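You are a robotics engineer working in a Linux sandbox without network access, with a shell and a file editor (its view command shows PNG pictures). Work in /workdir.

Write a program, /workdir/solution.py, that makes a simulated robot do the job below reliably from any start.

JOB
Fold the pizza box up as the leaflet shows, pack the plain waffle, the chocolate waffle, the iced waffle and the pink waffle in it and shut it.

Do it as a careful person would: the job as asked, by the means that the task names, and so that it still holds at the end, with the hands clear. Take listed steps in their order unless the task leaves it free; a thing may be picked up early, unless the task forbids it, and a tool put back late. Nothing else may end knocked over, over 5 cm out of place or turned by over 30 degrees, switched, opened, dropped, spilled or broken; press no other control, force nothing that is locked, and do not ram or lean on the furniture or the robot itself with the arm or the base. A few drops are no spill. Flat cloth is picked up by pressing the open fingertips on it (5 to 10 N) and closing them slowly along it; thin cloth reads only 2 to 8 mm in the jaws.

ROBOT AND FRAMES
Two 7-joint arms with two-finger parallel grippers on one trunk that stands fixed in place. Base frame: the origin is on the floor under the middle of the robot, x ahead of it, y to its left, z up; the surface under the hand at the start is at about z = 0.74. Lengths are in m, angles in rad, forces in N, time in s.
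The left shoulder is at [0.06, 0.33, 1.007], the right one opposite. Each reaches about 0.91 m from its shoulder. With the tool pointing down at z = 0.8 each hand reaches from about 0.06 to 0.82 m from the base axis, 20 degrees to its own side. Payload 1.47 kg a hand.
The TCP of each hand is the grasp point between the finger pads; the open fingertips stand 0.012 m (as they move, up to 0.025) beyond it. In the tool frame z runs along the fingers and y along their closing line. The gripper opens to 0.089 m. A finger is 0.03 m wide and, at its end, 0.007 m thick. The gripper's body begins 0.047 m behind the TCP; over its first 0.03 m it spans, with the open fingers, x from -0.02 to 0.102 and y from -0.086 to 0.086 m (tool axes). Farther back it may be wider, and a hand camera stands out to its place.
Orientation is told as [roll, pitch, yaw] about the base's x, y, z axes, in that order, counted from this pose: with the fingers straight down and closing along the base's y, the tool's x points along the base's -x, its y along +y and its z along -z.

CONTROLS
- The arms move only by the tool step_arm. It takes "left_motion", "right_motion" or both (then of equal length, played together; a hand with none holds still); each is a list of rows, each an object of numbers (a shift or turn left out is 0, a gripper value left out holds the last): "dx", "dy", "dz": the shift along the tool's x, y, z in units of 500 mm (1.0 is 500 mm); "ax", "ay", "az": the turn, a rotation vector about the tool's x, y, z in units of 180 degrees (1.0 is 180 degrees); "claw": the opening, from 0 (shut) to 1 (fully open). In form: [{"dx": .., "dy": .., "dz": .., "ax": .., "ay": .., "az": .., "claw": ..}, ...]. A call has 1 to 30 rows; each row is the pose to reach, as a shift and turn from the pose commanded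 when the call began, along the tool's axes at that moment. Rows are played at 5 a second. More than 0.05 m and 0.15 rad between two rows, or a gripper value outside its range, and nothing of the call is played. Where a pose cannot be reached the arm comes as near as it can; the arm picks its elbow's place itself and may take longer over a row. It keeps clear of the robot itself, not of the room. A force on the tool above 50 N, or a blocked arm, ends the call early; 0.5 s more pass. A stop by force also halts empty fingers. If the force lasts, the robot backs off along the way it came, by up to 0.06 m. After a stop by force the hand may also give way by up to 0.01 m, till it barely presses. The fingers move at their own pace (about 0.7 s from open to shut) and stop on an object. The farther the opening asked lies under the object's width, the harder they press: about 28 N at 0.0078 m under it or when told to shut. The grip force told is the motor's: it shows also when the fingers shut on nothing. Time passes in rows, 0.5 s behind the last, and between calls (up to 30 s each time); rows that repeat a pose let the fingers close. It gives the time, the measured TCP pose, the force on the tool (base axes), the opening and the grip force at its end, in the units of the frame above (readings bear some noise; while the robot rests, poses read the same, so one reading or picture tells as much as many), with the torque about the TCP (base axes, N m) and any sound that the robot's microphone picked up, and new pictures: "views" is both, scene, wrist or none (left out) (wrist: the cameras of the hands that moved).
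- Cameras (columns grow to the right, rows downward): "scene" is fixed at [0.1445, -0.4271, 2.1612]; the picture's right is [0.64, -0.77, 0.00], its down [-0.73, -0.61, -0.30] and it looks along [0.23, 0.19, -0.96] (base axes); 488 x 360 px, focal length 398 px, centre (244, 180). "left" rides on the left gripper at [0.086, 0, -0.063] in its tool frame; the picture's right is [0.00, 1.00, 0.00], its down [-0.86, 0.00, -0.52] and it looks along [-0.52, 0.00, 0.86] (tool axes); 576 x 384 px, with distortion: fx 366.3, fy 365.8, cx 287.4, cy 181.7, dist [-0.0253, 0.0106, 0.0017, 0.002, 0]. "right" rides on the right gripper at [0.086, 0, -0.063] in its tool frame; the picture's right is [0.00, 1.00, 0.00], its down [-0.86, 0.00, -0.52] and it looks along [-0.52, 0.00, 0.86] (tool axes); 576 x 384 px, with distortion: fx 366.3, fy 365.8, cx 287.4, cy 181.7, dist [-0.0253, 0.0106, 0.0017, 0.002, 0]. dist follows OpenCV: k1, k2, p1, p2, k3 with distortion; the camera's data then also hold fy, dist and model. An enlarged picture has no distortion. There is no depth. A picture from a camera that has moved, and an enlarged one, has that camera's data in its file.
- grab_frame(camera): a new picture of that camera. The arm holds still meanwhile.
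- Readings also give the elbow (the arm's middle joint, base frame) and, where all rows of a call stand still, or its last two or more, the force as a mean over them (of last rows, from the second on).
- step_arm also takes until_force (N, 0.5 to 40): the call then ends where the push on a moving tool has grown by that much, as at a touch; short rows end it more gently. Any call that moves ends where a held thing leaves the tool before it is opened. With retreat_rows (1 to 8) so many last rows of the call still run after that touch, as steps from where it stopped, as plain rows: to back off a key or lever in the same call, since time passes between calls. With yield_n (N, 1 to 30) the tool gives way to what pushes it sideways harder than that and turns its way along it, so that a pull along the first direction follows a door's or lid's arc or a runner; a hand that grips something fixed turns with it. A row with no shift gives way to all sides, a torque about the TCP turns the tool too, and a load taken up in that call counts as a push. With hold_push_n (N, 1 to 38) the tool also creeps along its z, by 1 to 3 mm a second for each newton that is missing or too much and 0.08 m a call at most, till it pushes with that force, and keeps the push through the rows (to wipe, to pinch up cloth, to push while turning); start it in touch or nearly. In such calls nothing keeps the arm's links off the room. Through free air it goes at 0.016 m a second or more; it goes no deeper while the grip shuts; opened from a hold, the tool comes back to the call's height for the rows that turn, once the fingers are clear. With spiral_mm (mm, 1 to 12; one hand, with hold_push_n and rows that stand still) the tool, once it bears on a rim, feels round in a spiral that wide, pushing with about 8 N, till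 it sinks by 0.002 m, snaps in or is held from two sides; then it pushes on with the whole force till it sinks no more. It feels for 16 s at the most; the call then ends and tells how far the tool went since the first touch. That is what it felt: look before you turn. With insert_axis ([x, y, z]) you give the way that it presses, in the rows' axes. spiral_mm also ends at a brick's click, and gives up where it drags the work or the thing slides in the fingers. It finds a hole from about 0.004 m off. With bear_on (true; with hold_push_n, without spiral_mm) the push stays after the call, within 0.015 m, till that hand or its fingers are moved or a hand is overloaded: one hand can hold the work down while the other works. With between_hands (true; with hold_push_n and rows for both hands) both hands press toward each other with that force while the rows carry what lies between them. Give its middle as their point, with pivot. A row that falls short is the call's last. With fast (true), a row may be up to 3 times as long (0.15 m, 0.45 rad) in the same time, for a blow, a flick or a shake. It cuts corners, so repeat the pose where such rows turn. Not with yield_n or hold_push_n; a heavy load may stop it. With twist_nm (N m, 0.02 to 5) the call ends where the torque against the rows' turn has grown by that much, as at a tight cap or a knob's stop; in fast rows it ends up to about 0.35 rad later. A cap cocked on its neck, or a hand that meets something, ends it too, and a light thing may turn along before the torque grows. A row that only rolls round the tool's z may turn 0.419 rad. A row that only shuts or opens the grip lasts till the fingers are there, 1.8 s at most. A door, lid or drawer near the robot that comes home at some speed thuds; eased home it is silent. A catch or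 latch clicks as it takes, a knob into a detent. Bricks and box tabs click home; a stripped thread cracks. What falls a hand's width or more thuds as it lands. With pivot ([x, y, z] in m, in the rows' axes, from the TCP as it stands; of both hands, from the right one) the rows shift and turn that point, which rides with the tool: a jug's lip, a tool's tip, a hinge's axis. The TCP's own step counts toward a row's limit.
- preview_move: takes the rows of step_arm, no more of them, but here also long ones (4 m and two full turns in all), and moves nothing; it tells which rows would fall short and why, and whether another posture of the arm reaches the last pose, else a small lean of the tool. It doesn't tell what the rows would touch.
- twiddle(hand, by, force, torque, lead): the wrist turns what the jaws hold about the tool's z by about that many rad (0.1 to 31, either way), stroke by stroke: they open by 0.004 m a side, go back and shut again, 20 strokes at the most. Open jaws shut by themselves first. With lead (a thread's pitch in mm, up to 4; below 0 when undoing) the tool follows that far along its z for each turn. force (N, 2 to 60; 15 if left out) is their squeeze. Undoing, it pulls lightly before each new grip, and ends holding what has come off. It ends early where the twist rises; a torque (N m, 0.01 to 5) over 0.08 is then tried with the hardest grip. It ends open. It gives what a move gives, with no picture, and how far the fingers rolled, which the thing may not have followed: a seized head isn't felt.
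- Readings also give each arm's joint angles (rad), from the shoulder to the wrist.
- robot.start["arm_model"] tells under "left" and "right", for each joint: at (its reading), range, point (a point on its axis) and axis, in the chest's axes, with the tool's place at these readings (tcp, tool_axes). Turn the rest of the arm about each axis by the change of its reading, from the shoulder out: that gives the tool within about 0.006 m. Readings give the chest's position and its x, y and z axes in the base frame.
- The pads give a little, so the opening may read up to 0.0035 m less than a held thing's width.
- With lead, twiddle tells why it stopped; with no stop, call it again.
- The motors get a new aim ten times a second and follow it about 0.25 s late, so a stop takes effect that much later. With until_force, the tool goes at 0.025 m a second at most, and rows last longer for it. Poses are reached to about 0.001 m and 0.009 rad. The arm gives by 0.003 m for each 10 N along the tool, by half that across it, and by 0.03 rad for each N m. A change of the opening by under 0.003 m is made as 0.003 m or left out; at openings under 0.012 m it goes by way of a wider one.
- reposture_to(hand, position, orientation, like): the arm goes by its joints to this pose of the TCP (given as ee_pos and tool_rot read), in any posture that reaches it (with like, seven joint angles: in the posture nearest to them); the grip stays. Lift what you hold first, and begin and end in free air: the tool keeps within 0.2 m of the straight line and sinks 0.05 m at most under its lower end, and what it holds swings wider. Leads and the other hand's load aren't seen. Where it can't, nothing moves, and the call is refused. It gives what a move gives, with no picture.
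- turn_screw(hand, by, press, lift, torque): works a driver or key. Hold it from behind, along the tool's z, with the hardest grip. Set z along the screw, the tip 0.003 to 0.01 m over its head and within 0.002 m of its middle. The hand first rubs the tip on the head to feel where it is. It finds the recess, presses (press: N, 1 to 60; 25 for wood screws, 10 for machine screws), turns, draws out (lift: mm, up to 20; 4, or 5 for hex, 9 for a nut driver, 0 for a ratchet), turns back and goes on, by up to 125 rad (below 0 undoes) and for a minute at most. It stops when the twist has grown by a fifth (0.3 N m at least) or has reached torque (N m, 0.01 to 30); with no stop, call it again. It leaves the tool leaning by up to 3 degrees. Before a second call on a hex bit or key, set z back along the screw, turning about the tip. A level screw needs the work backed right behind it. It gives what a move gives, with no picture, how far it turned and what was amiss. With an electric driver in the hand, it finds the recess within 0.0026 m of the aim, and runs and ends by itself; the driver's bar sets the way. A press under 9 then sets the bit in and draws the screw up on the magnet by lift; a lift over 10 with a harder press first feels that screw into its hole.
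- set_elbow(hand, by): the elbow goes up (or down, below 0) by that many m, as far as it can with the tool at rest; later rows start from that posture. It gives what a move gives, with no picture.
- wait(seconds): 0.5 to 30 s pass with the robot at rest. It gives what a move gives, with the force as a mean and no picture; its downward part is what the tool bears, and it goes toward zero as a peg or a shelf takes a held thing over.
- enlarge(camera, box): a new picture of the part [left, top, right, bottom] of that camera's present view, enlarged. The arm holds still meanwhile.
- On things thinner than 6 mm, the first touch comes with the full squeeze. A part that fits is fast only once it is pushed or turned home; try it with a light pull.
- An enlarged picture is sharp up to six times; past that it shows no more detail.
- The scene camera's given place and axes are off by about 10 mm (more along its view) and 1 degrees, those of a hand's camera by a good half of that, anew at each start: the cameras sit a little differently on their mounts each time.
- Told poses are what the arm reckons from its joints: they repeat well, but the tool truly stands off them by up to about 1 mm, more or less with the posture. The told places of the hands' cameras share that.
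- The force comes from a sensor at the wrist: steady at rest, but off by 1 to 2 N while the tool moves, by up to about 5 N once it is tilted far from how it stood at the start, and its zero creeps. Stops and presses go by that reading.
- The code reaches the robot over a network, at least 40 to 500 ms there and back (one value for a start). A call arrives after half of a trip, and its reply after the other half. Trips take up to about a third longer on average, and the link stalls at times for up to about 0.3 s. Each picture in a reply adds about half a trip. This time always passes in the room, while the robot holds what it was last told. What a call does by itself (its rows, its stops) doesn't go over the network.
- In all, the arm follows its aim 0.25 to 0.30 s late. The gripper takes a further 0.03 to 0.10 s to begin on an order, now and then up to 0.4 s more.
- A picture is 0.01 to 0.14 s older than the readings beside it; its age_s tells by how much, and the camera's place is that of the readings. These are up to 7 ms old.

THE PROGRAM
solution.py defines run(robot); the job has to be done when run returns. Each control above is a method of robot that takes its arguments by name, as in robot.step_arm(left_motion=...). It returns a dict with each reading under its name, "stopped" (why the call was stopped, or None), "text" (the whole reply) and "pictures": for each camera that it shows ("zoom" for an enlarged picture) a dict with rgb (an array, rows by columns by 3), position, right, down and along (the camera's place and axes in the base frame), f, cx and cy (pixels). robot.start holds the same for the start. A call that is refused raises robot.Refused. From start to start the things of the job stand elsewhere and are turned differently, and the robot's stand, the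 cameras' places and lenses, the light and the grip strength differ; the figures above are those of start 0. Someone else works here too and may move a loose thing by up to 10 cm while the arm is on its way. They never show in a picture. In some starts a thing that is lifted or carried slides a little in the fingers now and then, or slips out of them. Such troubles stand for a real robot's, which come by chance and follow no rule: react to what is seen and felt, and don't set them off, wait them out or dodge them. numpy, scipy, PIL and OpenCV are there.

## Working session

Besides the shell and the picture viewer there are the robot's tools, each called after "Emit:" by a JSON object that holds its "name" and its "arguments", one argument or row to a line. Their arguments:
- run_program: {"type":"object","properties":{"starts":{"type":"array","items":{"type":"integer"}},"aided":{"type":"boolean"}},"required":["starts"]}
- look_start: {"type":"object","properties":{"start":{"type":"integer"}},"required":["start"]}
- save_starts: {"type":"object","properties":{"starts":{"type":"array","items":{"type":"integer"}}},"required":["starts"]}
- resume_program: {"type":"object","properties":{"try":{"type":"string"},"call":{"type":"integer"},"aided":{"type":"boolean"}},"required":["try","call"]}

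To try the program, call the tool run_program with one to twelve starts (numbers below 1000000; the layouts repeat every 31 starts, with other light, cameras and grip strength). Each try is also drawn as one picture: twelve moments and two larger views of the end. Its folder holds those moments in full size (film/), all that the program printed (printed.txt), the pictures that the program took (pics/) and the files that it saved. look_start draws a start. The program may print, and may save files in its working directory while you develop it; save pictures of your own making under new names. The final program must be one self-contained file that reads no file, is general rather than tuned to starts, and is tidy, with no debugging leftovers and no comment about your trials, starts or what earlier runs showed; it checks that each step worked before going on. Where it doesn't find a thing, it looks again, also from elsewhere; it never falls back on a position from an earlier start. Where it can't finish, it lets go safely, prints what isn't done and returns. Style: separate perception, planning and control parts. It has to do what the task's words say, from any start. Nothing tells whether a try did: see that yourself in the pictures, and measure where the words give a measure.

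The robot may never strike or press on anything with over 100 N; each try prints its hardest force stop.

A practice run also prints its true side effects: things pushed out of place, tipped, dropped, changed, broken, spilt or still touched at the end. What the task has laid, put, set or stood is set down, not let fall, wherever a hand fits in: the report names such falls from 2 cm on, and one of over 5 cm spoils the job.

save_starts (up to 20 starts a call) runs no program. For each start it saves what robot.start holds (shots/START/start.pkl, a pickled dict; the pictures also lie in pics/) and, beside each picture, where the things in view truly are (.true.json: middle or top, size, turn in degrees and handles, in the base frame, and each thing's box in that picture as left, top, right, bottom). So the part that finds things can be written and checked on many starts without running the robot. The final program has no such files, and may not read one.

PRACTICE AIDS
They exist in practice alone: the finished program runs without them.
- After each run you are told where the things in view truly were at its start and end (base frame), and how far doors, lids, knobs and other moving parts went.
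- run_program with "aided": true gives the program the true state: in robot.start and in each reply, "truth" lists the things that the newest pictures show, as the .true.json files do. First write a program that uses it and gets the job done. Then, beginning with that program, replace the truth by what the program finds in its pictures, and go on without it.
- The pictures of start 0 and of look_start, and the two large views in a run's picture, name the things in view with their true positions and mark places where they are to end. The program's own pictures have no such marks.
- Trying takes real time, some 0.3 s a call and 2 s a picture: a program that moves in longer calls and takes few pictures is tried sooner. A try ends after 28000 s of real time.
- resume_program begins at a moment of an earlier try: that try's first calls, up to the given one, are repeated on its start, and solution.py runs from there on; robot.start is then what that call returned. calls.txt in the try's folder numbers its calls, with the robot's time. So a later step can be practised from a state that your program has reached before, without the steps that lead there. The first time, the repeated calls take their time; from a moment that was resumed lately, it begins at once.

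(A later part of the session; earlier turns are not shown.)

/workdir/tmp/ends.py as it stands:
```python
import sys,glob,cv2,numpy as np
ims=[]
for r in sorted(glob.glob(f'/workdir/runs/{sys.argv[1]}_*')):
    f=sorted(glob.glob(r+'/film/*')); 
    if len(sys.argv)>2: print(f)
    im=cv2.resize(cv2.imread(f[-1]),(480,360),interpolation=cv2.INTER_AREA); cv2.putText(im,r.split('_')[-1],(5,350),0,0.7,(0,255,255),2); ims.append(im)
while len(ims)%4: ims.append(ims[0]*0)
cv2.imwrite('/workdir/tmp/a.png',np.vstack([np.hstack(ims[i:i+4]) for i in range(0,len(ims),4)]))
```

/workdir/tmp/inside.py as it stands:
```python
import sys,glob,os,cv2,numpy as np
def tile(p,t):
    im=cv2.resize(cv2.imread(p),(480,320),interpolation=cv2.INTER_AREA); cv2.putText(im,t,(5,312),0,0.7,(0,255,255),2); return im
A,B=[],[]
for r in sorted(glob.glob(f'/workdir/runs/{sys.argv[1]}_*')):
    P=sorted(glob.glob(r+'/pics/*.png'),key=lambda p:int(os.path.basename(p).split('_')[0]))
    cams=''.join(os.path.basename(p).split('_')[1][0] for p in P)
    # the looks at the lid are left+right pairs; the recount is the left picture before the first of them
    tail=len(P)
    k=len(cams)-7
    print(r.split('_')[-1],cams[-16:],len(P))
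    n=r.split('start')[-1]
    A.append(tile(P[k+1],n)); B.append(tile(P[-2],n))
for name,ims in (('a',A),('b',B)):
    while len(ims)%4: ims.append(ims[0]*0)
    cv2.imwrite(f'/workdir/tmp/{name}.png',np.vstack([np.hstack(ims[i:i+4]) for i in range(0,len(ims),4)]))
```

```bash
cd /workdir && cat src/e_control.py
```

```text
# ========================================================================= control

class Chain:
    """One arm's kinematics (m, rad), for working out how far it gives under a load."""
    JOINT_GIVE = vec(1.0, 0.86, 1.09, 1.29, 1.7, 1.2, 1.2) * 1e-3
    GREATEST_GIVE = 32.5

    def __init__(self, start, hand):
        model = start["arm_model"][hand]
        chest, origin = np.array(start["chest axes"]).T, np.array(start["chest position"])
        self.zero = np.array(model["at"])
        self.lowest, self.highest = np.array(model["range"]).T
        self.points = np.array(model["point"]) @ chest.T + origin
        self.joint_axes = np.array([unit(axis) for axis in model["axis"]]) @ chest.T
        self.tcp = chest @ model["tcp"] + origin
        self.axes = Rotation.from_matrix(chest @ np.array(model["tool_axes"]).T).as_matrix()

    def forward(self, joints):
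        """The tool's place and axes, and the Jacobian."""
        turns = Rotation.from_rotvec(self.joint_axes * (joints - self.zero)[:, None]).as_matrix()
        turn, shift = np.eye(3), ZERO
        points, axes = np.empty((7, 3)), np.empty((7, 3))
        for i in range(7):
            points[i], axes[i] = turn @ self.points[i] + shift, turn @ self.joint_axes[i]
            turn = turn @ turns[i]
            shift = points[i] - turn @ self.points[i]
        tcp = turn @ self.tcp + shift
        return tcp, turn @ self.axes, np.vstack([np.cross(axes, tcp - points).T, axes.T])

    def inverse(self, way, joints, rounds):
        """Joint angles near `joints` that reach the way, and the error that is left."""
        weights = vec(1, 1, 1, 0.3, 0.3, 0.3)
        for _ in range(rounds):
            tcp, axes, jacobian = self.forward(joints)
            error = weights * np.r_[way.tcp / 1000 - tcp, np.radians(turn_of(way.axes @ axes.T))]
            jacobian = jacobian * weights[:, None]
            change = jacobian.T @ np.linalg.solve(jacobian @ jacobian.T + 1e-4 * np.eye(6), error)
            size = np.abs(change).max()
            joints = np.clip(joints + change * min(1, 0.3 / (size + 1e-9)), self.lowest + 0.02, self.highest - 0.02)
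            if size < 1e-4:
                break
        return joints, np.linalg.norm(error)

    def easy_posture(self, way):
        """A posture for the way with the elbow up and the wrist far from its stops."""
        def unease(found):
            joints, error = found
            return 1000 * error + 0.3 * (abs(joints[2]) + abs(joints[4])) + 3 * max(0, abs(joints[6]) - 2.5)

        seeds = [vec(first, 0.2, third, 1.4, 0, 1.2, last)
                 for last in (-2, 0, 2) for first, third in ((0.5, 0), (0, 0.6))]
        return min((self.inverse(way, seed, 60) for seed in seeds), key=unease)[0]

    def aim(self, way, joints):
        """What to command so that the tool, bearing the way's force, ends up on the way.

        An aim that lies too far off would count as a blocked arm, so a stretched arm presses a little less.
        """
        if not way.force.any():
            return way.tcp, way.axes
        jacobian = self.forward(self.inverse(way, joints, 6)[0])[2]
        torque = np.cross(way.axes @ way.tip / 1000, way.force)
        give = jacobian @ (self.JOINT_GIVE * (jacobian.T @ np.r_[way.force, torque]))
        along = way.axes[:, 2]
        shift = 1000 * give[:3] + 0.2 * way.force + 0.1 * along * (along @ way.force)
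        share = min(1.0, self.GREATEST_GIVE / np.linalg.norm(shift))
        return way.tcp - share * shift, turn_by(-share * np.degrees(give[3:] + 0.029 * torque)) @ way.axes


class Arms:
    """Drives both hands along ways given in the robot's frame."""
    ROWS_A_CALL = 30
    TURN_A_ROW = 7.8
    TOOL_GIVE, PAD_GIVE = 0.2, 3.2
    HIGH = 270.0
    WINDING_JOINTS, WOUND_UP, NEAR_STOPS = [0, 2, 4], (1.7, 1.1, 1.7), (1.9, 2.6, 2.2)

    def __init__(self, robot):
        self.robot = robot
        self.reading = robot.start
        self.clicks = 0
        self.chain = {hand: Chain(robot.start, hand) for hand in HANDS}
        self.way = {hand: self.measured(hand) for hand in HANDS}
        self.sent = {hand: (way.tcp, way.axes) for hand, way in self.way.items()}

    def measured(self, hand):
        """The hand's pose and opening at the last reading."""
        axes = Rotation.from_euler("xyz", self.reading[hand + "_tool_rot"]).as_matrix() @ FINGERS_DOWN
        gap = float(np.clip(self.reading[hand + "_opening"] * 1000, 0, FULL_GAP))
        return Way(np.array(self.reading[hand + "_ee_pos"]) * 1000, axes, gap=gap)

    def force(self, hand):
        return np.array(self.reading.get(hand + "_mean force", self.reading[hand + "_ft_force"]))

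    def overshoot(self, hand, way):
        """How far the edge that the finger bears on lies beyond where the way has it; nothing if it isn't felt."""
        direction = unit(way.force * (1, 1, 0))
        felt = self.force(hand) @ direction
        if felt < 0.4 * way.force @ direction:
            return ZERO
        beyond = (self.measured(hand).about(way.tip).point - way.point) @ direction
        return direction * np.clip(beyond + self.TOOL_GIVE * felt - self.PAD_GIVE, -5, 5)

    def squeeze(self, hand):
        return self.reading[hand + "_grasp_force"]

    def joints(self, hand):
        return np.array(self.reading[hand + "_joint angles"])

    def picture(self, camera):
        return self._listen(self.robot.grab_frame(camera=camera))["pictures"][camera]

    def jump(self, hand, way):
        """Goes by the joints, through free air, into an easy posture."""
        orientation = Rotation.from_matrix(way.axes @ FINGERS_DOWN).as_euler("xyz")
        self.reading = self._listen(self.robot.reposture_to(
            hand=hand, position=(way.tcp / 1000).tolist(), orientation=orientation.tolist(),
            like=self.chain[hand].easy_posture(way).tolist()))
        if self.reading["stopped"]:
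            self._resume_from_here(hand)
            raise Trouble(f"the {hand} arm was stopped on its way")
        self.way[hand] = way.but(gap=self.way[hand].gap)
        self.sent[hand] = way.tcp, way.axes

    def move(self, ways, step=45.0, push=6.0, rest=0, until_force=None):
        """Leads each hand through its list of ways, in rows of at most `step` mm and `push` N.

        With `until_force` it ends at a touch, and tells whether there was one.
        """
        rows = {hand: [] for hand in ways}
        for i in range(max(map(len, ways.values()))):
            legs = {hand: (self.way[hand], route[min(i, len(route) - 1)]) for hand, route in ways.items()}
            count = max(self._row_count(here, goal, step, push) for here, goal in legs.values())
            for hand, (here, goal) in legs.items():
                for k in range(count):
                    way = here.toward(goal, (k + 1) / count)
                    rows[hand].append((*self.chain[hand].aim(way, self.joints(hand)), way.gap))
                self.way[hand] = goal
        rows = {hand: poses + poses[-1:] * rest for hand, poses in rows.items()}
        while any(rows.values()):
            rows = self._play(rows, until_force)
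            if rows is None:
                return True
        return False

    def travel(self, goals, height):
        """Takes hands through free air, at least `height` over the table."""
        try:
            self.move({hand: route(hand, self.way[hand], goal, height) for hand, goal in goals.items()})
        except Shortfall:
            self.move({hand: route(hand, self.way[hand], goal, 0) for hand, goal in goals.items()})
        for hand in goals:
            here, (tcp, axes) = self.measured(hand), self.sent[hand]
            if np.linalg.norm(here.tcp - tcp) > 2 or np.linalg.norm(turn_of(here.axes.T @ axes)) > 1:
                self._resume_from_here(hand)

    def unwind(self, hand):
        """Brings a wound-up arm into an easy posture, high over the table; a low hand goes there only if it must."""
        way = self.way[hand]
        limits = self.WOUND_UP if way.tcp[2] > TABLE_Z + self.HIGH else self.NEAR_STOPS
        if np.any(np.abs(self.joints(hand)[self.WINDING_JOINTS]) > limits):
            high = within_reach(hand, raised(way, self.HIGH))
            with suppress(Shortfall, self.robot.Refused):
                self.move({hand: [high]})
                self.jump(hand, high)
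            self.move({hand: [way]})

    def press(self, hand, grip):
        """Comes down from hovering, feeling for anything in the way, and presses.

        The result is the grip, corrected for where the card was met and for how far the arm really gives.
        """
        if self.move({hand: [grip.lifted(7)]}, 10, until_force=4):
            raise Trouble("something is in the way of the hand")
        idle, wanted = self.force(hand), grip.force[2]
        self.move({hand: [grip.lifted(2), grip.but(force=0.55 * grip.force)]}, 4, rest=2)
        if not wanted:
            return grip
        grip = grip.shifted(UP * np.clip(self.measured(hand).tcp[2] - grip.tcp[2], -3, 3))
        for share in (0.55, 1.0):
            felt = (self.force(hand) - idle)[2]
            if felt < 0.2 * wanted:
                raise Trouble("there is nothing under the hand")
            grip = grip.but(force=UP * np.clip(grip.force[2] * share * wanted / felt, 0.45 * wanted, 1.15 * wanted))
            self.move({hand: [grip]}, 4, rest=2)
        return grip

    def _listen(self, reply):
        """Counts the clicks that a reply tells of."""
        self.clicks += sum(line.count("click") for line in reply["text"].splitlines() if line.startswith("heard"))
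        return reply

    def _row_count(self, here, goal, step, push):
        """How many rows it takes from one way to the next."""
        return int(np.ceil(max(np.linalg.norm(goal.tcp - here.tcp) / step,
                               np.linalg.norm(goal.point - here.about(goal.tip).point) / step,
                               np.linalg.norm(turn_of(here.axes.T @ goal.axes)) / self.TURN_A_ROW,
                               np.linalg.norm(goal.force - here.force) / push, 0.5) - 1e-6))

    def _play(self, rows, until_force):
        """Plays one call's worth of rows; gives those that are left, or None after a wanted touch."""
        now = {hand: poses[:self.ROWS_A_CALL] for hand, poses in rows.items()}
        arguments = {hand + "_motion": [self._row(hand, *pose) for pose in poses] for hand, poses in now.items()}
        if until_force:
            arguments["until_force"] = until_force
        try:
            self.reading = self._listen(self.robot.step_arm(**arguments))
        except self.robot.Refused as refusal:
            for hand in rows:
                self.way[hand] = Way(*self.sent[hand], gap=self.way[hand].gap)
            raise Shortfall(f"a move was refused: {refusal}") from refusal
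        text, stopped = self.reading["text"], self.reading["stopped"]
        shortfalls = np.array(re.findall(r"short by ([\d.]+) m and ([\d.]+) rad", text), float).reshape(-1, 2)
        if not stopped and np.all(shortfalls < (0.004, 0.03)):
            self.sent.update({hand: poses[-1][:2] for hand, poses in now.items()})
            return {hand: poses[self.ROWS_A_CALL:] for hand, poses in rows.items()}
        if stopped and "left the tool" in text:
            return self._rest_of(rows)
        for hand in rows:
            self._resume_from_here(hand)
        if not stopped:
            raise Shortfall("a pose is out of reach")
        if not until_force:
            raise Trouble(f"a move was {stopped}")
        return None

    def _row(self, hand, tcp, axes, gap):
        """A pose as a row of step_arm."""
        start, start_axes = self.sent[hand]
        values = np.r_[start_axes.T @ (tcp - start) / 500, turn_of(start_axes.T @ axes) / 180,
                       np.clip(gap / FULL_GAP, 0, 1)]
        return dict(zip(("dx", "dy", "dz", "ax", "ay", "az", "claw"), values.tolist()))

    def _rest_of(self, rows):
        """The rows that a call had not yet played when something slid off a finger."""
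        reached = 1
        for hand, poses in rows.items():
            here = self.measured(hand)
            self.sent[hand] = here.tcp, here.axes
            misses = [np.linalg.norm(tcp - here.tcp) + 3 * np.linalg.norm(turn_of(axes.T @ here.axes))
                      for tcp, axes, _ in poses[:self.ROWS_A_CALL]]
            reached = max(reached, int(np.argmin(misses)))
        return {hand: poses[reached:] for hand, poses in rows.items()}

    def _resume_from_here(self, hand):
        """Takes the measured pose for the commanded one, as the robot does after a stop."""
        here = self.measured(hand)
        self.way[hand] = here.but(gap=self.way[hand].gap)
        self.sent[hand] = here.tcp, here.axes
```

Emit:
{"name": "run_program", "arguments": {
  "starts": [1256,1260,1262,1263,1264,1265,1268]
}}

```text
start 1256: the program ran to its end; ended at 821 s after 369 calls; force stops 0; side effects: none; picture: runs/114_start1256/film.png
truly, at the start (base frame, m): pizza box middle [0.557, -0.113, 0.741], turned 166.0 degrees; plain waffle middle [0.782, 0.272, 0.757], turned 83.0 degrees; pizza box inside top [0.556, -0.115, 0.743], turned 166.0 degrees; chocolate waffle middle [0.766, 0.186, 0.757], turned 78.0 degrees; iced waffle middle [0.659, 0.295, 0.757], turned 76.0 degrees; pink waffle middle [0.643, 0.208, 0.757], turned 82.0 degrees; pizza box right back ear middle [0.404, -0.21, 0.741], turned to 0.0 degrees (shut 90.0, open 0.0); pizza box right side middle [0.435, -0.083, 0.741], turned to 0.0 degrees (shut 90.0, open 0.0); pizza box back wall middle [0.526, -0.24, 0.741], turned to -0.0 degrees (shut 90.0, open 0.0); pizza box right lid wing middle [0.383, -0.338, 0.741], turned to 0.0 degrees (shut 90.0, open 0.0); pizza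 box lid middle [0.496, -0.362, 0.741], turned to 0.0 degrees (shut 90.0, open 0.0); pizza box right front ear middle [0.466, 0.045, 0.741], turned to -0.0 degrees (shut 90.0, open 0.0); pizza box front wall middle [0.588, 0.014, 0.741], turned to -0.0 degrees (shut 90.0, open 0.0); pizza box left back ear middle [0.648, -0.269, 0.741], turned to 0.0 degrees (shut 90.0, open 0.0); pizza box left side middle [0.679, -0.143, 0.741], turned to 0.0 degrees (shut 90.0, open 0.0); pizza box wall top middle [0.594, 0.041, 0.741], turned to 0.0 degrees (shut 90.0, open 0.0)
truly, at the end (base frame, m): pizza box middle [0.468, -0.039, 0.741], turned -166.0 degrees; pizza box inside top [0.468, -0.04, 0.743], turned -166.0 degrees; pizza box back wall middle [0.494, -0.143, 0.766], turned to 87.4 degrees (shut 90.0, open 0.0)
truly, parts that move: pizza box right back ear turns from 90 (shut) to 0 (open) degrees: 0 at the start, -78.8 to 169.6 on the way, 89.4 at the end; pizza box right side turns from 90 (shut) to 0 (open) degrees: 0 at the start, 0 to 161.2 on the way, 89.8 at the end; pizza box back wall turns from 90 (shut) to 0 (open) degrees: -0 at the start, -0 to 90.5 on the way, 87.4 at the end; pizza box right lid wing turns from 90 (shut) to 0 (open) degrees: 0 at the start, 0 to 172 on the way, 95.5 at the end; pizza box lid turns from 90 (shut) to 0 (open) degrees: 0 at the start, -2 to 93 on the way, 93 at the end; pizza box right front ear turns from 90 (shut) to 0 (open) degrees: -0 at the start, -78.9 to 164.2 on the way, 89.6 at the end; pizza box front wall turns from 90 (shut) to 0 (open) degrees: -0 at the start, -0.1 to 90.7 on the way, 89.4 at the end; pizza box left back ear turns from 90 (shut) to 0 (open) degrees: 0 at the start, -78.9 to 170 on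 the way, 89.4 at the end
done: the box is folded, packed and shut

start 1260: the program ran to its end; ended at 880 s after 399 calls; force stops 0; side effects: none; picture: runs/114_start1260/film.png
truly, at the start (base frame, m): pizza box middle [0.45, -0.22, 0.741], turned -178.0 degrees; plain waffle middle [0.689, 0.23, 0.757], turned 129.0 degrees; pizza box inside top [0.45, -0.221, 0.743], turned -178.0 degrees; chocolate waffle middle [0.741, 0.159, 0.757], turned 124.0 degrees; iced waffle middle [0.588, 0.156, 0.757], turned 122.0 degrees; pink waffle middle [0.64, 0.085, 0.757], turned 128.0 degrees; pizza box right side middle [0.324, -0.225, 0.741], turned to 0.0 degrees (shut 90.0, open 0.0); pizza box front wall middle [0.444, -0.089, 0.741], turned to -0.0 degrees (shut 90.0, open 0.0); pizza box wall top middle [0.443, -0.062, 0.741], turned to 0.0 degrees (shut 90.0, open 0.0); pizza box right front ear middle [0.318, -0.093, 0.741], turned to -0.0 degrees (shut 90.0, open 0.0); pizza box back wall middle [0.455, -0.35, 0.741], turned to -0.0 degrees (shut 90.0, open 0.0); pizza box left side middle [0.575, -0.214, 0.741], turned to 0.0 degrees (shut 90.0, open 0.0); pizza box inner wall middle [0.442, -0.035, 0.741], turned to 0.0 degrees (shut 90.0, open 0.0); waffle board middle [0.665, 0.157, 0.744], turned 126.0 degrees; pizza box right back ear middle [0.33, -0.355, 0.741], turned to 0.0 degrees (shut 90.0, open 0.0); pizza box left front ear middle [0.569, -0.082, 0.741], turned to -0.0 degrees (shut 90.0, open 0.0)
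truly, at the end (base frame, m): pizza box middle [0.419, -0.037, 0.741], turned -173.0 degrees; pizza box inside top [0.419, -0.039, 0.743], turned -173.0 degrees; pizza box back wall middle [0.432, -0.144, 0.766], turned to 87.4 degrees (shut 90.0, open 0.0)
truly, parts that move: pizza box right side turns from 90 (shut) to 0 (open) degrees: 0 at the start, 0 to 161.1 on the way, 90.2 at the end; pizza box front wall turns from 90 (shut) to 0 (open) degrees: -0 at the start, -0 to 91.1 on the way, 89.4 at the end; pizza box wall top turns from 90 (shut) to 0 (open) degrees: 0 at the start, 0 to 96.7 on the way, 90.9 at the end; pizza box right front ear turns from 90 (shut) to 0 (open) degrees: -0 at the start, -78.4 to 164.9 on the way, 89.6 at the end; pizza box back wall turns from 90 (shut) to 0 (open) degrees: -0 at the start, -0.1 to 90.5 on the way, 87.4 at the end; pizza box left side turns from 90 (shut) to 0 (open) degrees: 0 at the start, 0 to 161.3 on the way, 89.8 at the end; pizza box inner wall turns from 90 (shut) to 0 (open) degrees: 0 at the start, 0 to 108 on the way, 88.2 at the end; pizza box right back ear turns from 90 (shut) to 0 (open) degrees: 0 at the start, -78.3 to 170.1 on the way, 89.4 at the end
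done: the box is folded, packed and shut

start 1262: the program ran to its end; ended at 780 s after 370 calls; force stops 0; side effects: none; picture: runs/114_start1262/film.png
truly, at the start (base frame, m): pizza box middle [0.625, -0.095, 0.741], turned 175.0 degrees; plain waffle middle [0.737, 0.297, 0.757], turned 69.0 degrees; pizza box inside top [0.624, -0.096, 0.743], turned 175.0 degrees; chocolate waffle middle [0.702, 0.217, 0.757], turned 64.0 degrees; iced waffle middle [0.623, 0.347, 0.757], turned 62.0 degrees; pink waffle middle [0.587, 0.267, 0.757], turned 68.0 degrees; pizza box right side middle [0.499, -0.085, 0.741], turned to 0.0 degrees (shut 90.0, open 0.0); pizza box right back ear middle [0.489, -0.214, 0.741], turned to 0.0 degrees (shut 90.0, open 0.0); pizza box back wall middle [0.614, -0.225, 0.741], turned to -0.0 degrees (shut 90.0, open 0.0); pizza box right front ear middle [0.51, 0.047, 0.741], turned to -0.0 degrees (shut 90.0, open 0.0); pizza box right lid wing middle [0.488, -0.344, 0.741], turned to 0.0 degrees (shut 90.0, open 0.0); pizza box lid middle [0.604, -0.35, 0.741], turned to 0.0 degrees (shut 90.0, open 0.0); pizza box front wall middle [0.635, 0.036, 0.741], turned to -0.0 degrees (shut 90.0, open 0.0); pizza box wall top middle [0.637, 0.063, 0.741], turned to 0.0 degrees (shut 90.0, open 0.0); pizza box inner wall middle [0.64, 0.09, 0.741], turned to 0.0 degrees (shut 90.0, open 0.0); pizza box left side middle [0.75, -0.105, 0.741], turned to 0.0 degrees (shut 90.0, open 0.0)
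truly, at the end (base frame, m): pizza box middle [0.465, -0.015, 0.741], turned -166.0 degrees; pizza box inside top [0.466, -0.017, 0.743], turned -166.0 degrees; waffle board middle [0.662, 0.282, 0.744], turned 66.0 degrees
truly, parts that move: pizza box right side turns from 90 (shut) to 0 (open) degrees: 0 at the start, 0 to 161.3 on the way, 89.8 at the end; pizza box right back ear turns from 90 (shut) to 0 (open) degrees: 0 at the start, -78.9 to 170.2 on the way, 89.4 at the end; pizza box back wall turns from 90 (shut) to 0 (open) degrees: -0 at the start, -0.3 to 90.5 on the way, 87.4 at the end; pizza box right front ear turns from 90 (shut) to 0 (open) degrees: -0 at the start, -78.9 to 167 on the way, 89.6 at the end; pizza box right lid wing turns from 90 (shut) to 0 (open) degrees: 0 at the start, 0 to 172 on the way, 95.8 at the end; pizza box lid turns from 90 (shut) to 0 (open) degrees: 0 at the start, -1.9 to 92.7 on the way, 92.7 at the end; pizza box front wall turns from 90 (shut) to 0 (open) degrees: -0 at the start, -0 to 90.8 on the way, 89.4 at the end; pizza box wall top turns from 90 (shut) to 0 (open) degrees: 0 at the start, 0 to 96.7 on the way, 90.6 at the end
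done: the box is folded, packed and shut

start 1263: the program ran to its end; ended at 879 s after 395 calls; force stops 0; side effects: none; picture: runs/114_start1263/film.png
truly, at the start (base frame, m): pizza box middle [0.487, -0.165, 0.741], turned -158.0 degrees; plain waffle middle [0.453, 0.318, 0.757], turned 179.0 degrees; pizza box inside top [0.487, -0.166, 0.743], turned -158.0 degrees; chocolate waffle middle [0.541, 0.312, 0.757], turned 174.0 degrees; iced waffle middle [0.445, 0.193, 0.757], turned 172.0 degrees; pink waffle middle [0.532, 0.187, 0.757], turned 178.0 degrees; pizza box front wall middle [0.438, -0.043, 0.741], turned to -0.0 degrees (shut 90.0, open 0.0); pizza box wall top middle [0.428, -0.018, 0.741], turned to 0.0 degrees (shut 90.0, open 0.0); waffle board middle [0.493, 0.252, 0.744], turned 176.0 degrees; pizza box inner wall middle [0.418, 0.007, 0.741], turned to 0.0 degrees (shut 90.0, open 0.0); pizza box left front ear middle [0.554, 0.005, 0.741], turned to -0.0 degrees (shut 90.0, open 0.0); pizza box right front ear middle [0.321, -0.088, 0.741], turned to -0.0 degrees (shut 90.0, open 0.0); pizza box left side middle [0.603, -0.118, 0.741], turned to 0.0 degrees (shut 90.0, open 0.0); pizza box right side middle [0.37, -0.211, 0.741], turned to 0.0 degrees (shut 90.0, open 0.0); pizza box back wall middle [0.535, -0.286, 0.741], turned to -0.0 degrees (shut 90.0, open 0.0); pizza box left back ear middle [0.651, -0.239, 0.741], turned to 0.0 degrees (shut 90.0, open 0.0)
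truly, at the end (base frame, m): pizza box middle [0.419, -0.114, 0.741], turned -166.0 degrees; pizza box inside top [0.419, -0.116, 0.743], turned -166.0 degrees; pizza box back wall middle [0.445, -0.219, 0.766], turned to 87.4 degrees (shut 90.0, open 0.0); waffle board middle [0.493, 0.252, 0.744], turned 176.0 degrees; pizza box lid middle [0.421, -0.121, 0.789], turned to 92.8 degrees (shut 90.0, open 0.0)
truly, parts that move: pizza box front wall turns from 90 (shut) to 0 (open) degrees: -0 at the start, -0 to 90.9 on the way, 89.4 at the end; pizza box wall top turns from 90 (shut) to 0 (open) degrees: 0 at the start, 0 to 96.6 on the way, 91.2 at the end; pizza box inner wall turns from 90 (shut) to 0 (open) degrees: 0 at the start, 0 to 107.8 on the way, 87.9 at the end; pizza box left front ear turns from 90 (shut) to 0 (open) degrees: -0 at the start, -78.9 to 165.8 on the way, 89.6 at the end; pizza box right front ear turns from 90 (shut) to 0 (open) degrees: -0 at the start, -78.9 to 163.7 on the way, 89.6 at the end; pizza box left side turns from 90 (shut) to 0 (open) degrees: 0 at the start, 0 to 161.4 on the way, 89.8 at the end; pizza box right side turns from 90 (shut) to 0 (open) degrees: 0 at the start, 0 to 161.4 on the way, 89.9 at the end; pizza box back wall turns from 90 (shut) to 0 (open) degrees: -0 at the start, -0.1 to 90.5 on the way, 87.4 at the end
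done: the box is folded, packed and shut

start 1264: the program ran to its end; ended at 922 s after 403 calls; force stops 0; side effects: none; picture: runs/114_start1264/film.png
truly, at the start (base frame, m): pizza box middle [0.559, -0.046, 0.741], turned -176.0 degrees; plain waffle middle [0.659, 0.358, 0.757], turned 87.0 degrees; pizza box inside top [0.56, -0.048, 0.743], turned -176.0 degrees; chocolate waffle middle [0.651, 0.271, 0.757], turned 82.0 degrees; iced waffle middle [0.535, 0.371, 0.757], turned 80.0 degrees; pink waffle middle [0.526, 0.283, 0.757], turned 86.0 degrees; waffle board middle [0.593, 0.321, 0.744], turned 84.0 degrees; pizza box right side middle [0.434, -0.054, 0.741], turned to 0.0 degrees (shut 90.0, open 0.0); pizza box right front ear middle [0.426, 0.078, 0.741], turned to -0.0 degrees (shut 90.0, open 0.0); pizza box front wall middle [0.551, 0.084, 0.741], turned to -0.0 degrees (shut 90.0, open 0.0); pizza box wall top middle [0.55, 0.112, 0.741], turned to 0.0 degrees (shut 90.0, open 0.0); pizza box right back ear middle [0.442, -0.184, 0.741], turned to 0.0 degrees (shut 90.0, open 0.0); pizza box inner wall middle [0.548, 0.139, 0.741], turned to 0.0 degrees (shut 90.0, open 0.0); pizza box back wall middle [0.567, -0.177, 0.741], turned to -0.0 degrees (shut 90.0, open 0.0); pizza box left side middle [0.685, -0.038, 0.741], turned to 0.0 degrees (shut 90.0, open 0.0); pizza box left front ear middle [0.677, 0.094, 0.741], turned to -0.0 degrees (shut 90.0, open 0.0)
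truly, at the end (base frame, m): pizza box middle [0.447, 0.087, 0.741], turned -166.0 degrees; pizza box inside top [0.447, 0.086, 0.743], turned -166.0 degrees; waffle board middle [0.593, 0.321, 0.744], turned 84.0 degrees; pizza box wall top middle [0.421, 0.187, 0.79], turned to 90.4 degrees (shut 90.0, open 0.0)
truly, parts that move: pizza box right side turns from 90 (shut) to 0 (open) degrees: 0 at the start, 0 to 161.3 on the way, 90 at the end; pizza box right front ear turns from 90 (shut) to 0 (open) degrees: -0 at the start, -78.9 to 165.4 on the way, 89.6 at the end; pizza box front wall turns from 90 (shut) to 0 (open) degrees: -0 at the start, -0 to 90.7 on the way, 89.4 at the end; pizza box wall top turns from 90 (shut) to 0 (open) degrees: 0 at the start, 0 to 96.6 on the way, 90.4 at the end; pizza box right back ear turns from 90 (shut) to 0 (open) degrees: 0 at the start, -78.9 to 169.9 on the way, 89.4 at the end; pizza box inner wall turns from 90 (shut) to 0 (open) degrees: 0 at the start, 0 to 108.3 on the way, 88.8 at the end; pizza box back wall turns from 90 (shut) to 0 (open) degrees: -0 at the start, -0.1 to 90.5 on the way, 87.4 at the end; pizza box left side turns from 90 (shut) to 0 (open) degrees: 0 at the start, 0 to 161.3 on the way, 89.8 at the end
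trying again: the iced waffle isn't held by its middle
done: the box is folded, packed and shut

start 1265: the program ran to its end; ended at 875 s after 394 calls; force stops 0; side effects: none; picture: runs/114_start1265/film.png
truly, at the start (base frame, m): pizza box middle [0.639, -0.135, 0.741], turned 164.0 degrees; plain waffle middle [0.606, 0.344, 0.757], turned 162.0 degrees; pizza box inside top [0.639, -0.136, 0.743], turned 164.0 degrees; chocolate waffle middle [0.688, 0.312, 0.757], turned 157.0 degrees; iced waffle middle [0.561, 0.228, 0.757], turned 155.0 degrees; pink waffle middle [0.643, 0.196, 0.757], turned 161.0 degrees; pizza box right side middle [0.519, -0.099, 0.741], turned to 0.0 degrees (shut 90.0, open 0.0); pizza box right back ear middle [0.482, -0.224, 0.741], turned to 0.0 degrees (shut 90.0, open 0.0); pizza box right front ear middle [0.556, 0.028, 0.741], turned to -0.0 degrees (shut 90.0, open 0.0); pizza box back wall middle [0.603, -0.26, 0.741], turned to -0.0 degrees (shut 90.0, open 0.0); waffle board middle [0.624, 0.27, 0.744], turned 159.0 degrees; pizza box right lid wing middle [0.455, -0.351, 0.741], turned to 0.0 degrees (shut 90.0, open 0.0); pizza box front wall middle [0.676, -0.009, 0.741], turned to -0.0 degrees (shut 90.0, open 0.0); pizza box wall top middle [0.684, 0.017, 0.741], turned to 0.0 degrees (shut 90.0, open 0.0); pizza box lid middle [0.567, -0.381, 0.741], turned to 0.0 degrees (shut 90.0, open 0.0); pizza box inner wall middle [0.691, 0.043, 0.741], turned to 0.0 degrees (shut 90.0, open 0.0)
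truly, at the end (base frame, m): pizza box inside top [0.504, -0.018, 0.743], turned -173.0 degrees; waffle board middle [0.624, 0.27, 0.744], turned 159.0 degrees
truly, parts that move: pizza box right side turns from 90 (shut) to 0 (open) degrees: 0 at the start, 0 to 161 on the way, 89.8 at the end; pizza box right back ear turns from 90 (shut) to 0 (open) degrees: 0 at the start, -78.1 to 170.4 on the way, 89.4 at the end; pizza box right front ear turns from 90 (shut) to 0 (open) degrees: -0 at the start, -78.2 to 166.7 on the way, 89.6 at the end; pizza box back wall turns from 90 (shut) to 0 (open) degrees: -0 at the start, -0.2 to 90.5 on the way, 87.4 at the end; pizza box right lid wing turns from 90 (shut) to 0 (open) degrees: 0 at the start, 0 to 172 on the way, 95.6 at the end; pizza box front wall turns from 90 (shut) to 0 (open) degrees: -0 at the start, -0 to 90.7 on the way, 89.4 at the end; pizza box wall top turns from 90 (shut) to 0 (open) degrees: 0 at the start, 0 to 96.9 on the way, 91.3 at the end; pizza box lid turns from 90 (shut) to 0 (open) degrees: 0 at the start, -2 to 93 on the way, 93 at the end
done: the box is folded, packed and shut

start 1268: the program ran to its end; ended at 917 s after 390 calls; force stops 0; side effects: none; picture: runs/114_start1268/film.png
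truly, at the start (base frame, m): pizza box middle [0.624, -0.274, 0.741], turned 180.0 degrees; plain waffle middle [0.631, 0.097, 0.757], turned -88.0 degrees; pizza box inside top [0.624, -0.276, 0.743], turned 180.0 degrees; chocolate waffle middle [0.633, 0.185, 0.757], turned -93.0 degrees; iced waffle middle [0.756, 0.094, 0.757], turned -95.0 degrees; pink waffle middle [0.758, 0.182, 0.757], turned -89.0 degrees; pizza box right front ear middle [0.499, -0.141, 0.741], turned to -0.0 degrees (shut 90.0, open 0.0); pizza box right side middle [0.499, -0.274, 0.741], turned to 0.0 degrees (shut 90.0, open 0.0); pizza box front wall middle [0.624, -0.143, 0.741], turned to -0.0 degrees (shut 90.0, open 0.0); pizza box wall top middle [0.624, -0.116, 0.741], turned to 0.0 degrees (shut 90.0, open 0.0); pizza box inner wall middle [0.624, -0.089, 0.741], turned to 0.0 degrees (shut 90.0, open 0.0); waffle board middle [0.695, 0.139, 0.744], turned -91.0 degrees; pizza box right back ear middle [0.499, -0.404, 0.741], turned to 0.0 degrees (shut 90.0, open 0.0); pizza box left front ear middle [0.75, -0.141, 0.741], turned to -0.0 degrees (shut 90.0, open 0.0); pizza box back wall middle [0.624, -0.405, 0.741], turned to -0.0 degrees (shut 90.0, open 0.0)
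truly, at the end (base frame, m): pizza box inside top [0.503, -0.098, 0.743], turned -173.0 degrees; pizza box back wall middle [0.516, -0.203, 0.766], turned to 87.5 degrees (shut 90.0, open 0.0)
truly, parts that move: pizza box right front ear turns from 90 (shut) to 0 (open) degrees: -0 at the start, -78.4 to 162.8 on the way, 89.6 at the end; pizza box right side turns from 90 (shut) to 0 (open) degrees: 0 at the start, 0 to 161.1 on the way, 90 at the end; pizza box front wall turns from 90 (shut) to 0 (open) degrees: -0 at the start, -0 to 90.8 on the way, 89.4 at the end; pizza box wall top turns from 90 (shut) to 0 (open) degrees: 0 at the start, 0 to 96.7 on the way, 91.4 at the end; pizza box inner wall turns from 90 (shut) to 0 (open) degrees: 0 at the start, 0 to 108.4 on the way, 87.8 at the end; pizza box right back ear turns from 90 (shut) to 0 (open) degrees: 0 at the start, -78.4 to 170.2 on the way, 89.4 at the end; pizza box left front ear turns from 90 (shut) to 0 (open) degrees: -0 at the start, -78.9 to 167 on the way, 89.6 at the end; pizza box back wall turns from 90 (shut) to 0 (open) degrees: -0 at the start, -0 to 90.5 on the way, 87.5 at the end
done: the box is folded, packed and shut
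```

```bash
cd /workdir && python3 tmp/ends.py 114 && cp tmp/a.png tmp/ends114.png && python3 tmp/inside.py 114 && cp tmp/a.png tmp/open114.png && cp tmp/b.png tmp/shut114.png
```

```text
start1256 rllrlrllrlllrrlr 82
start1260 rllrlrllrlllrrlr 86
start1262 rllrlrllrlllrrlr 82
start1263 rllrlrllrlllrrlr 84
start1264 rllrlrllrlllrrlr 93
start1265 rllrlrllrlllrrlr 85
start1268 rllrlrllrlllrrlr 84
```

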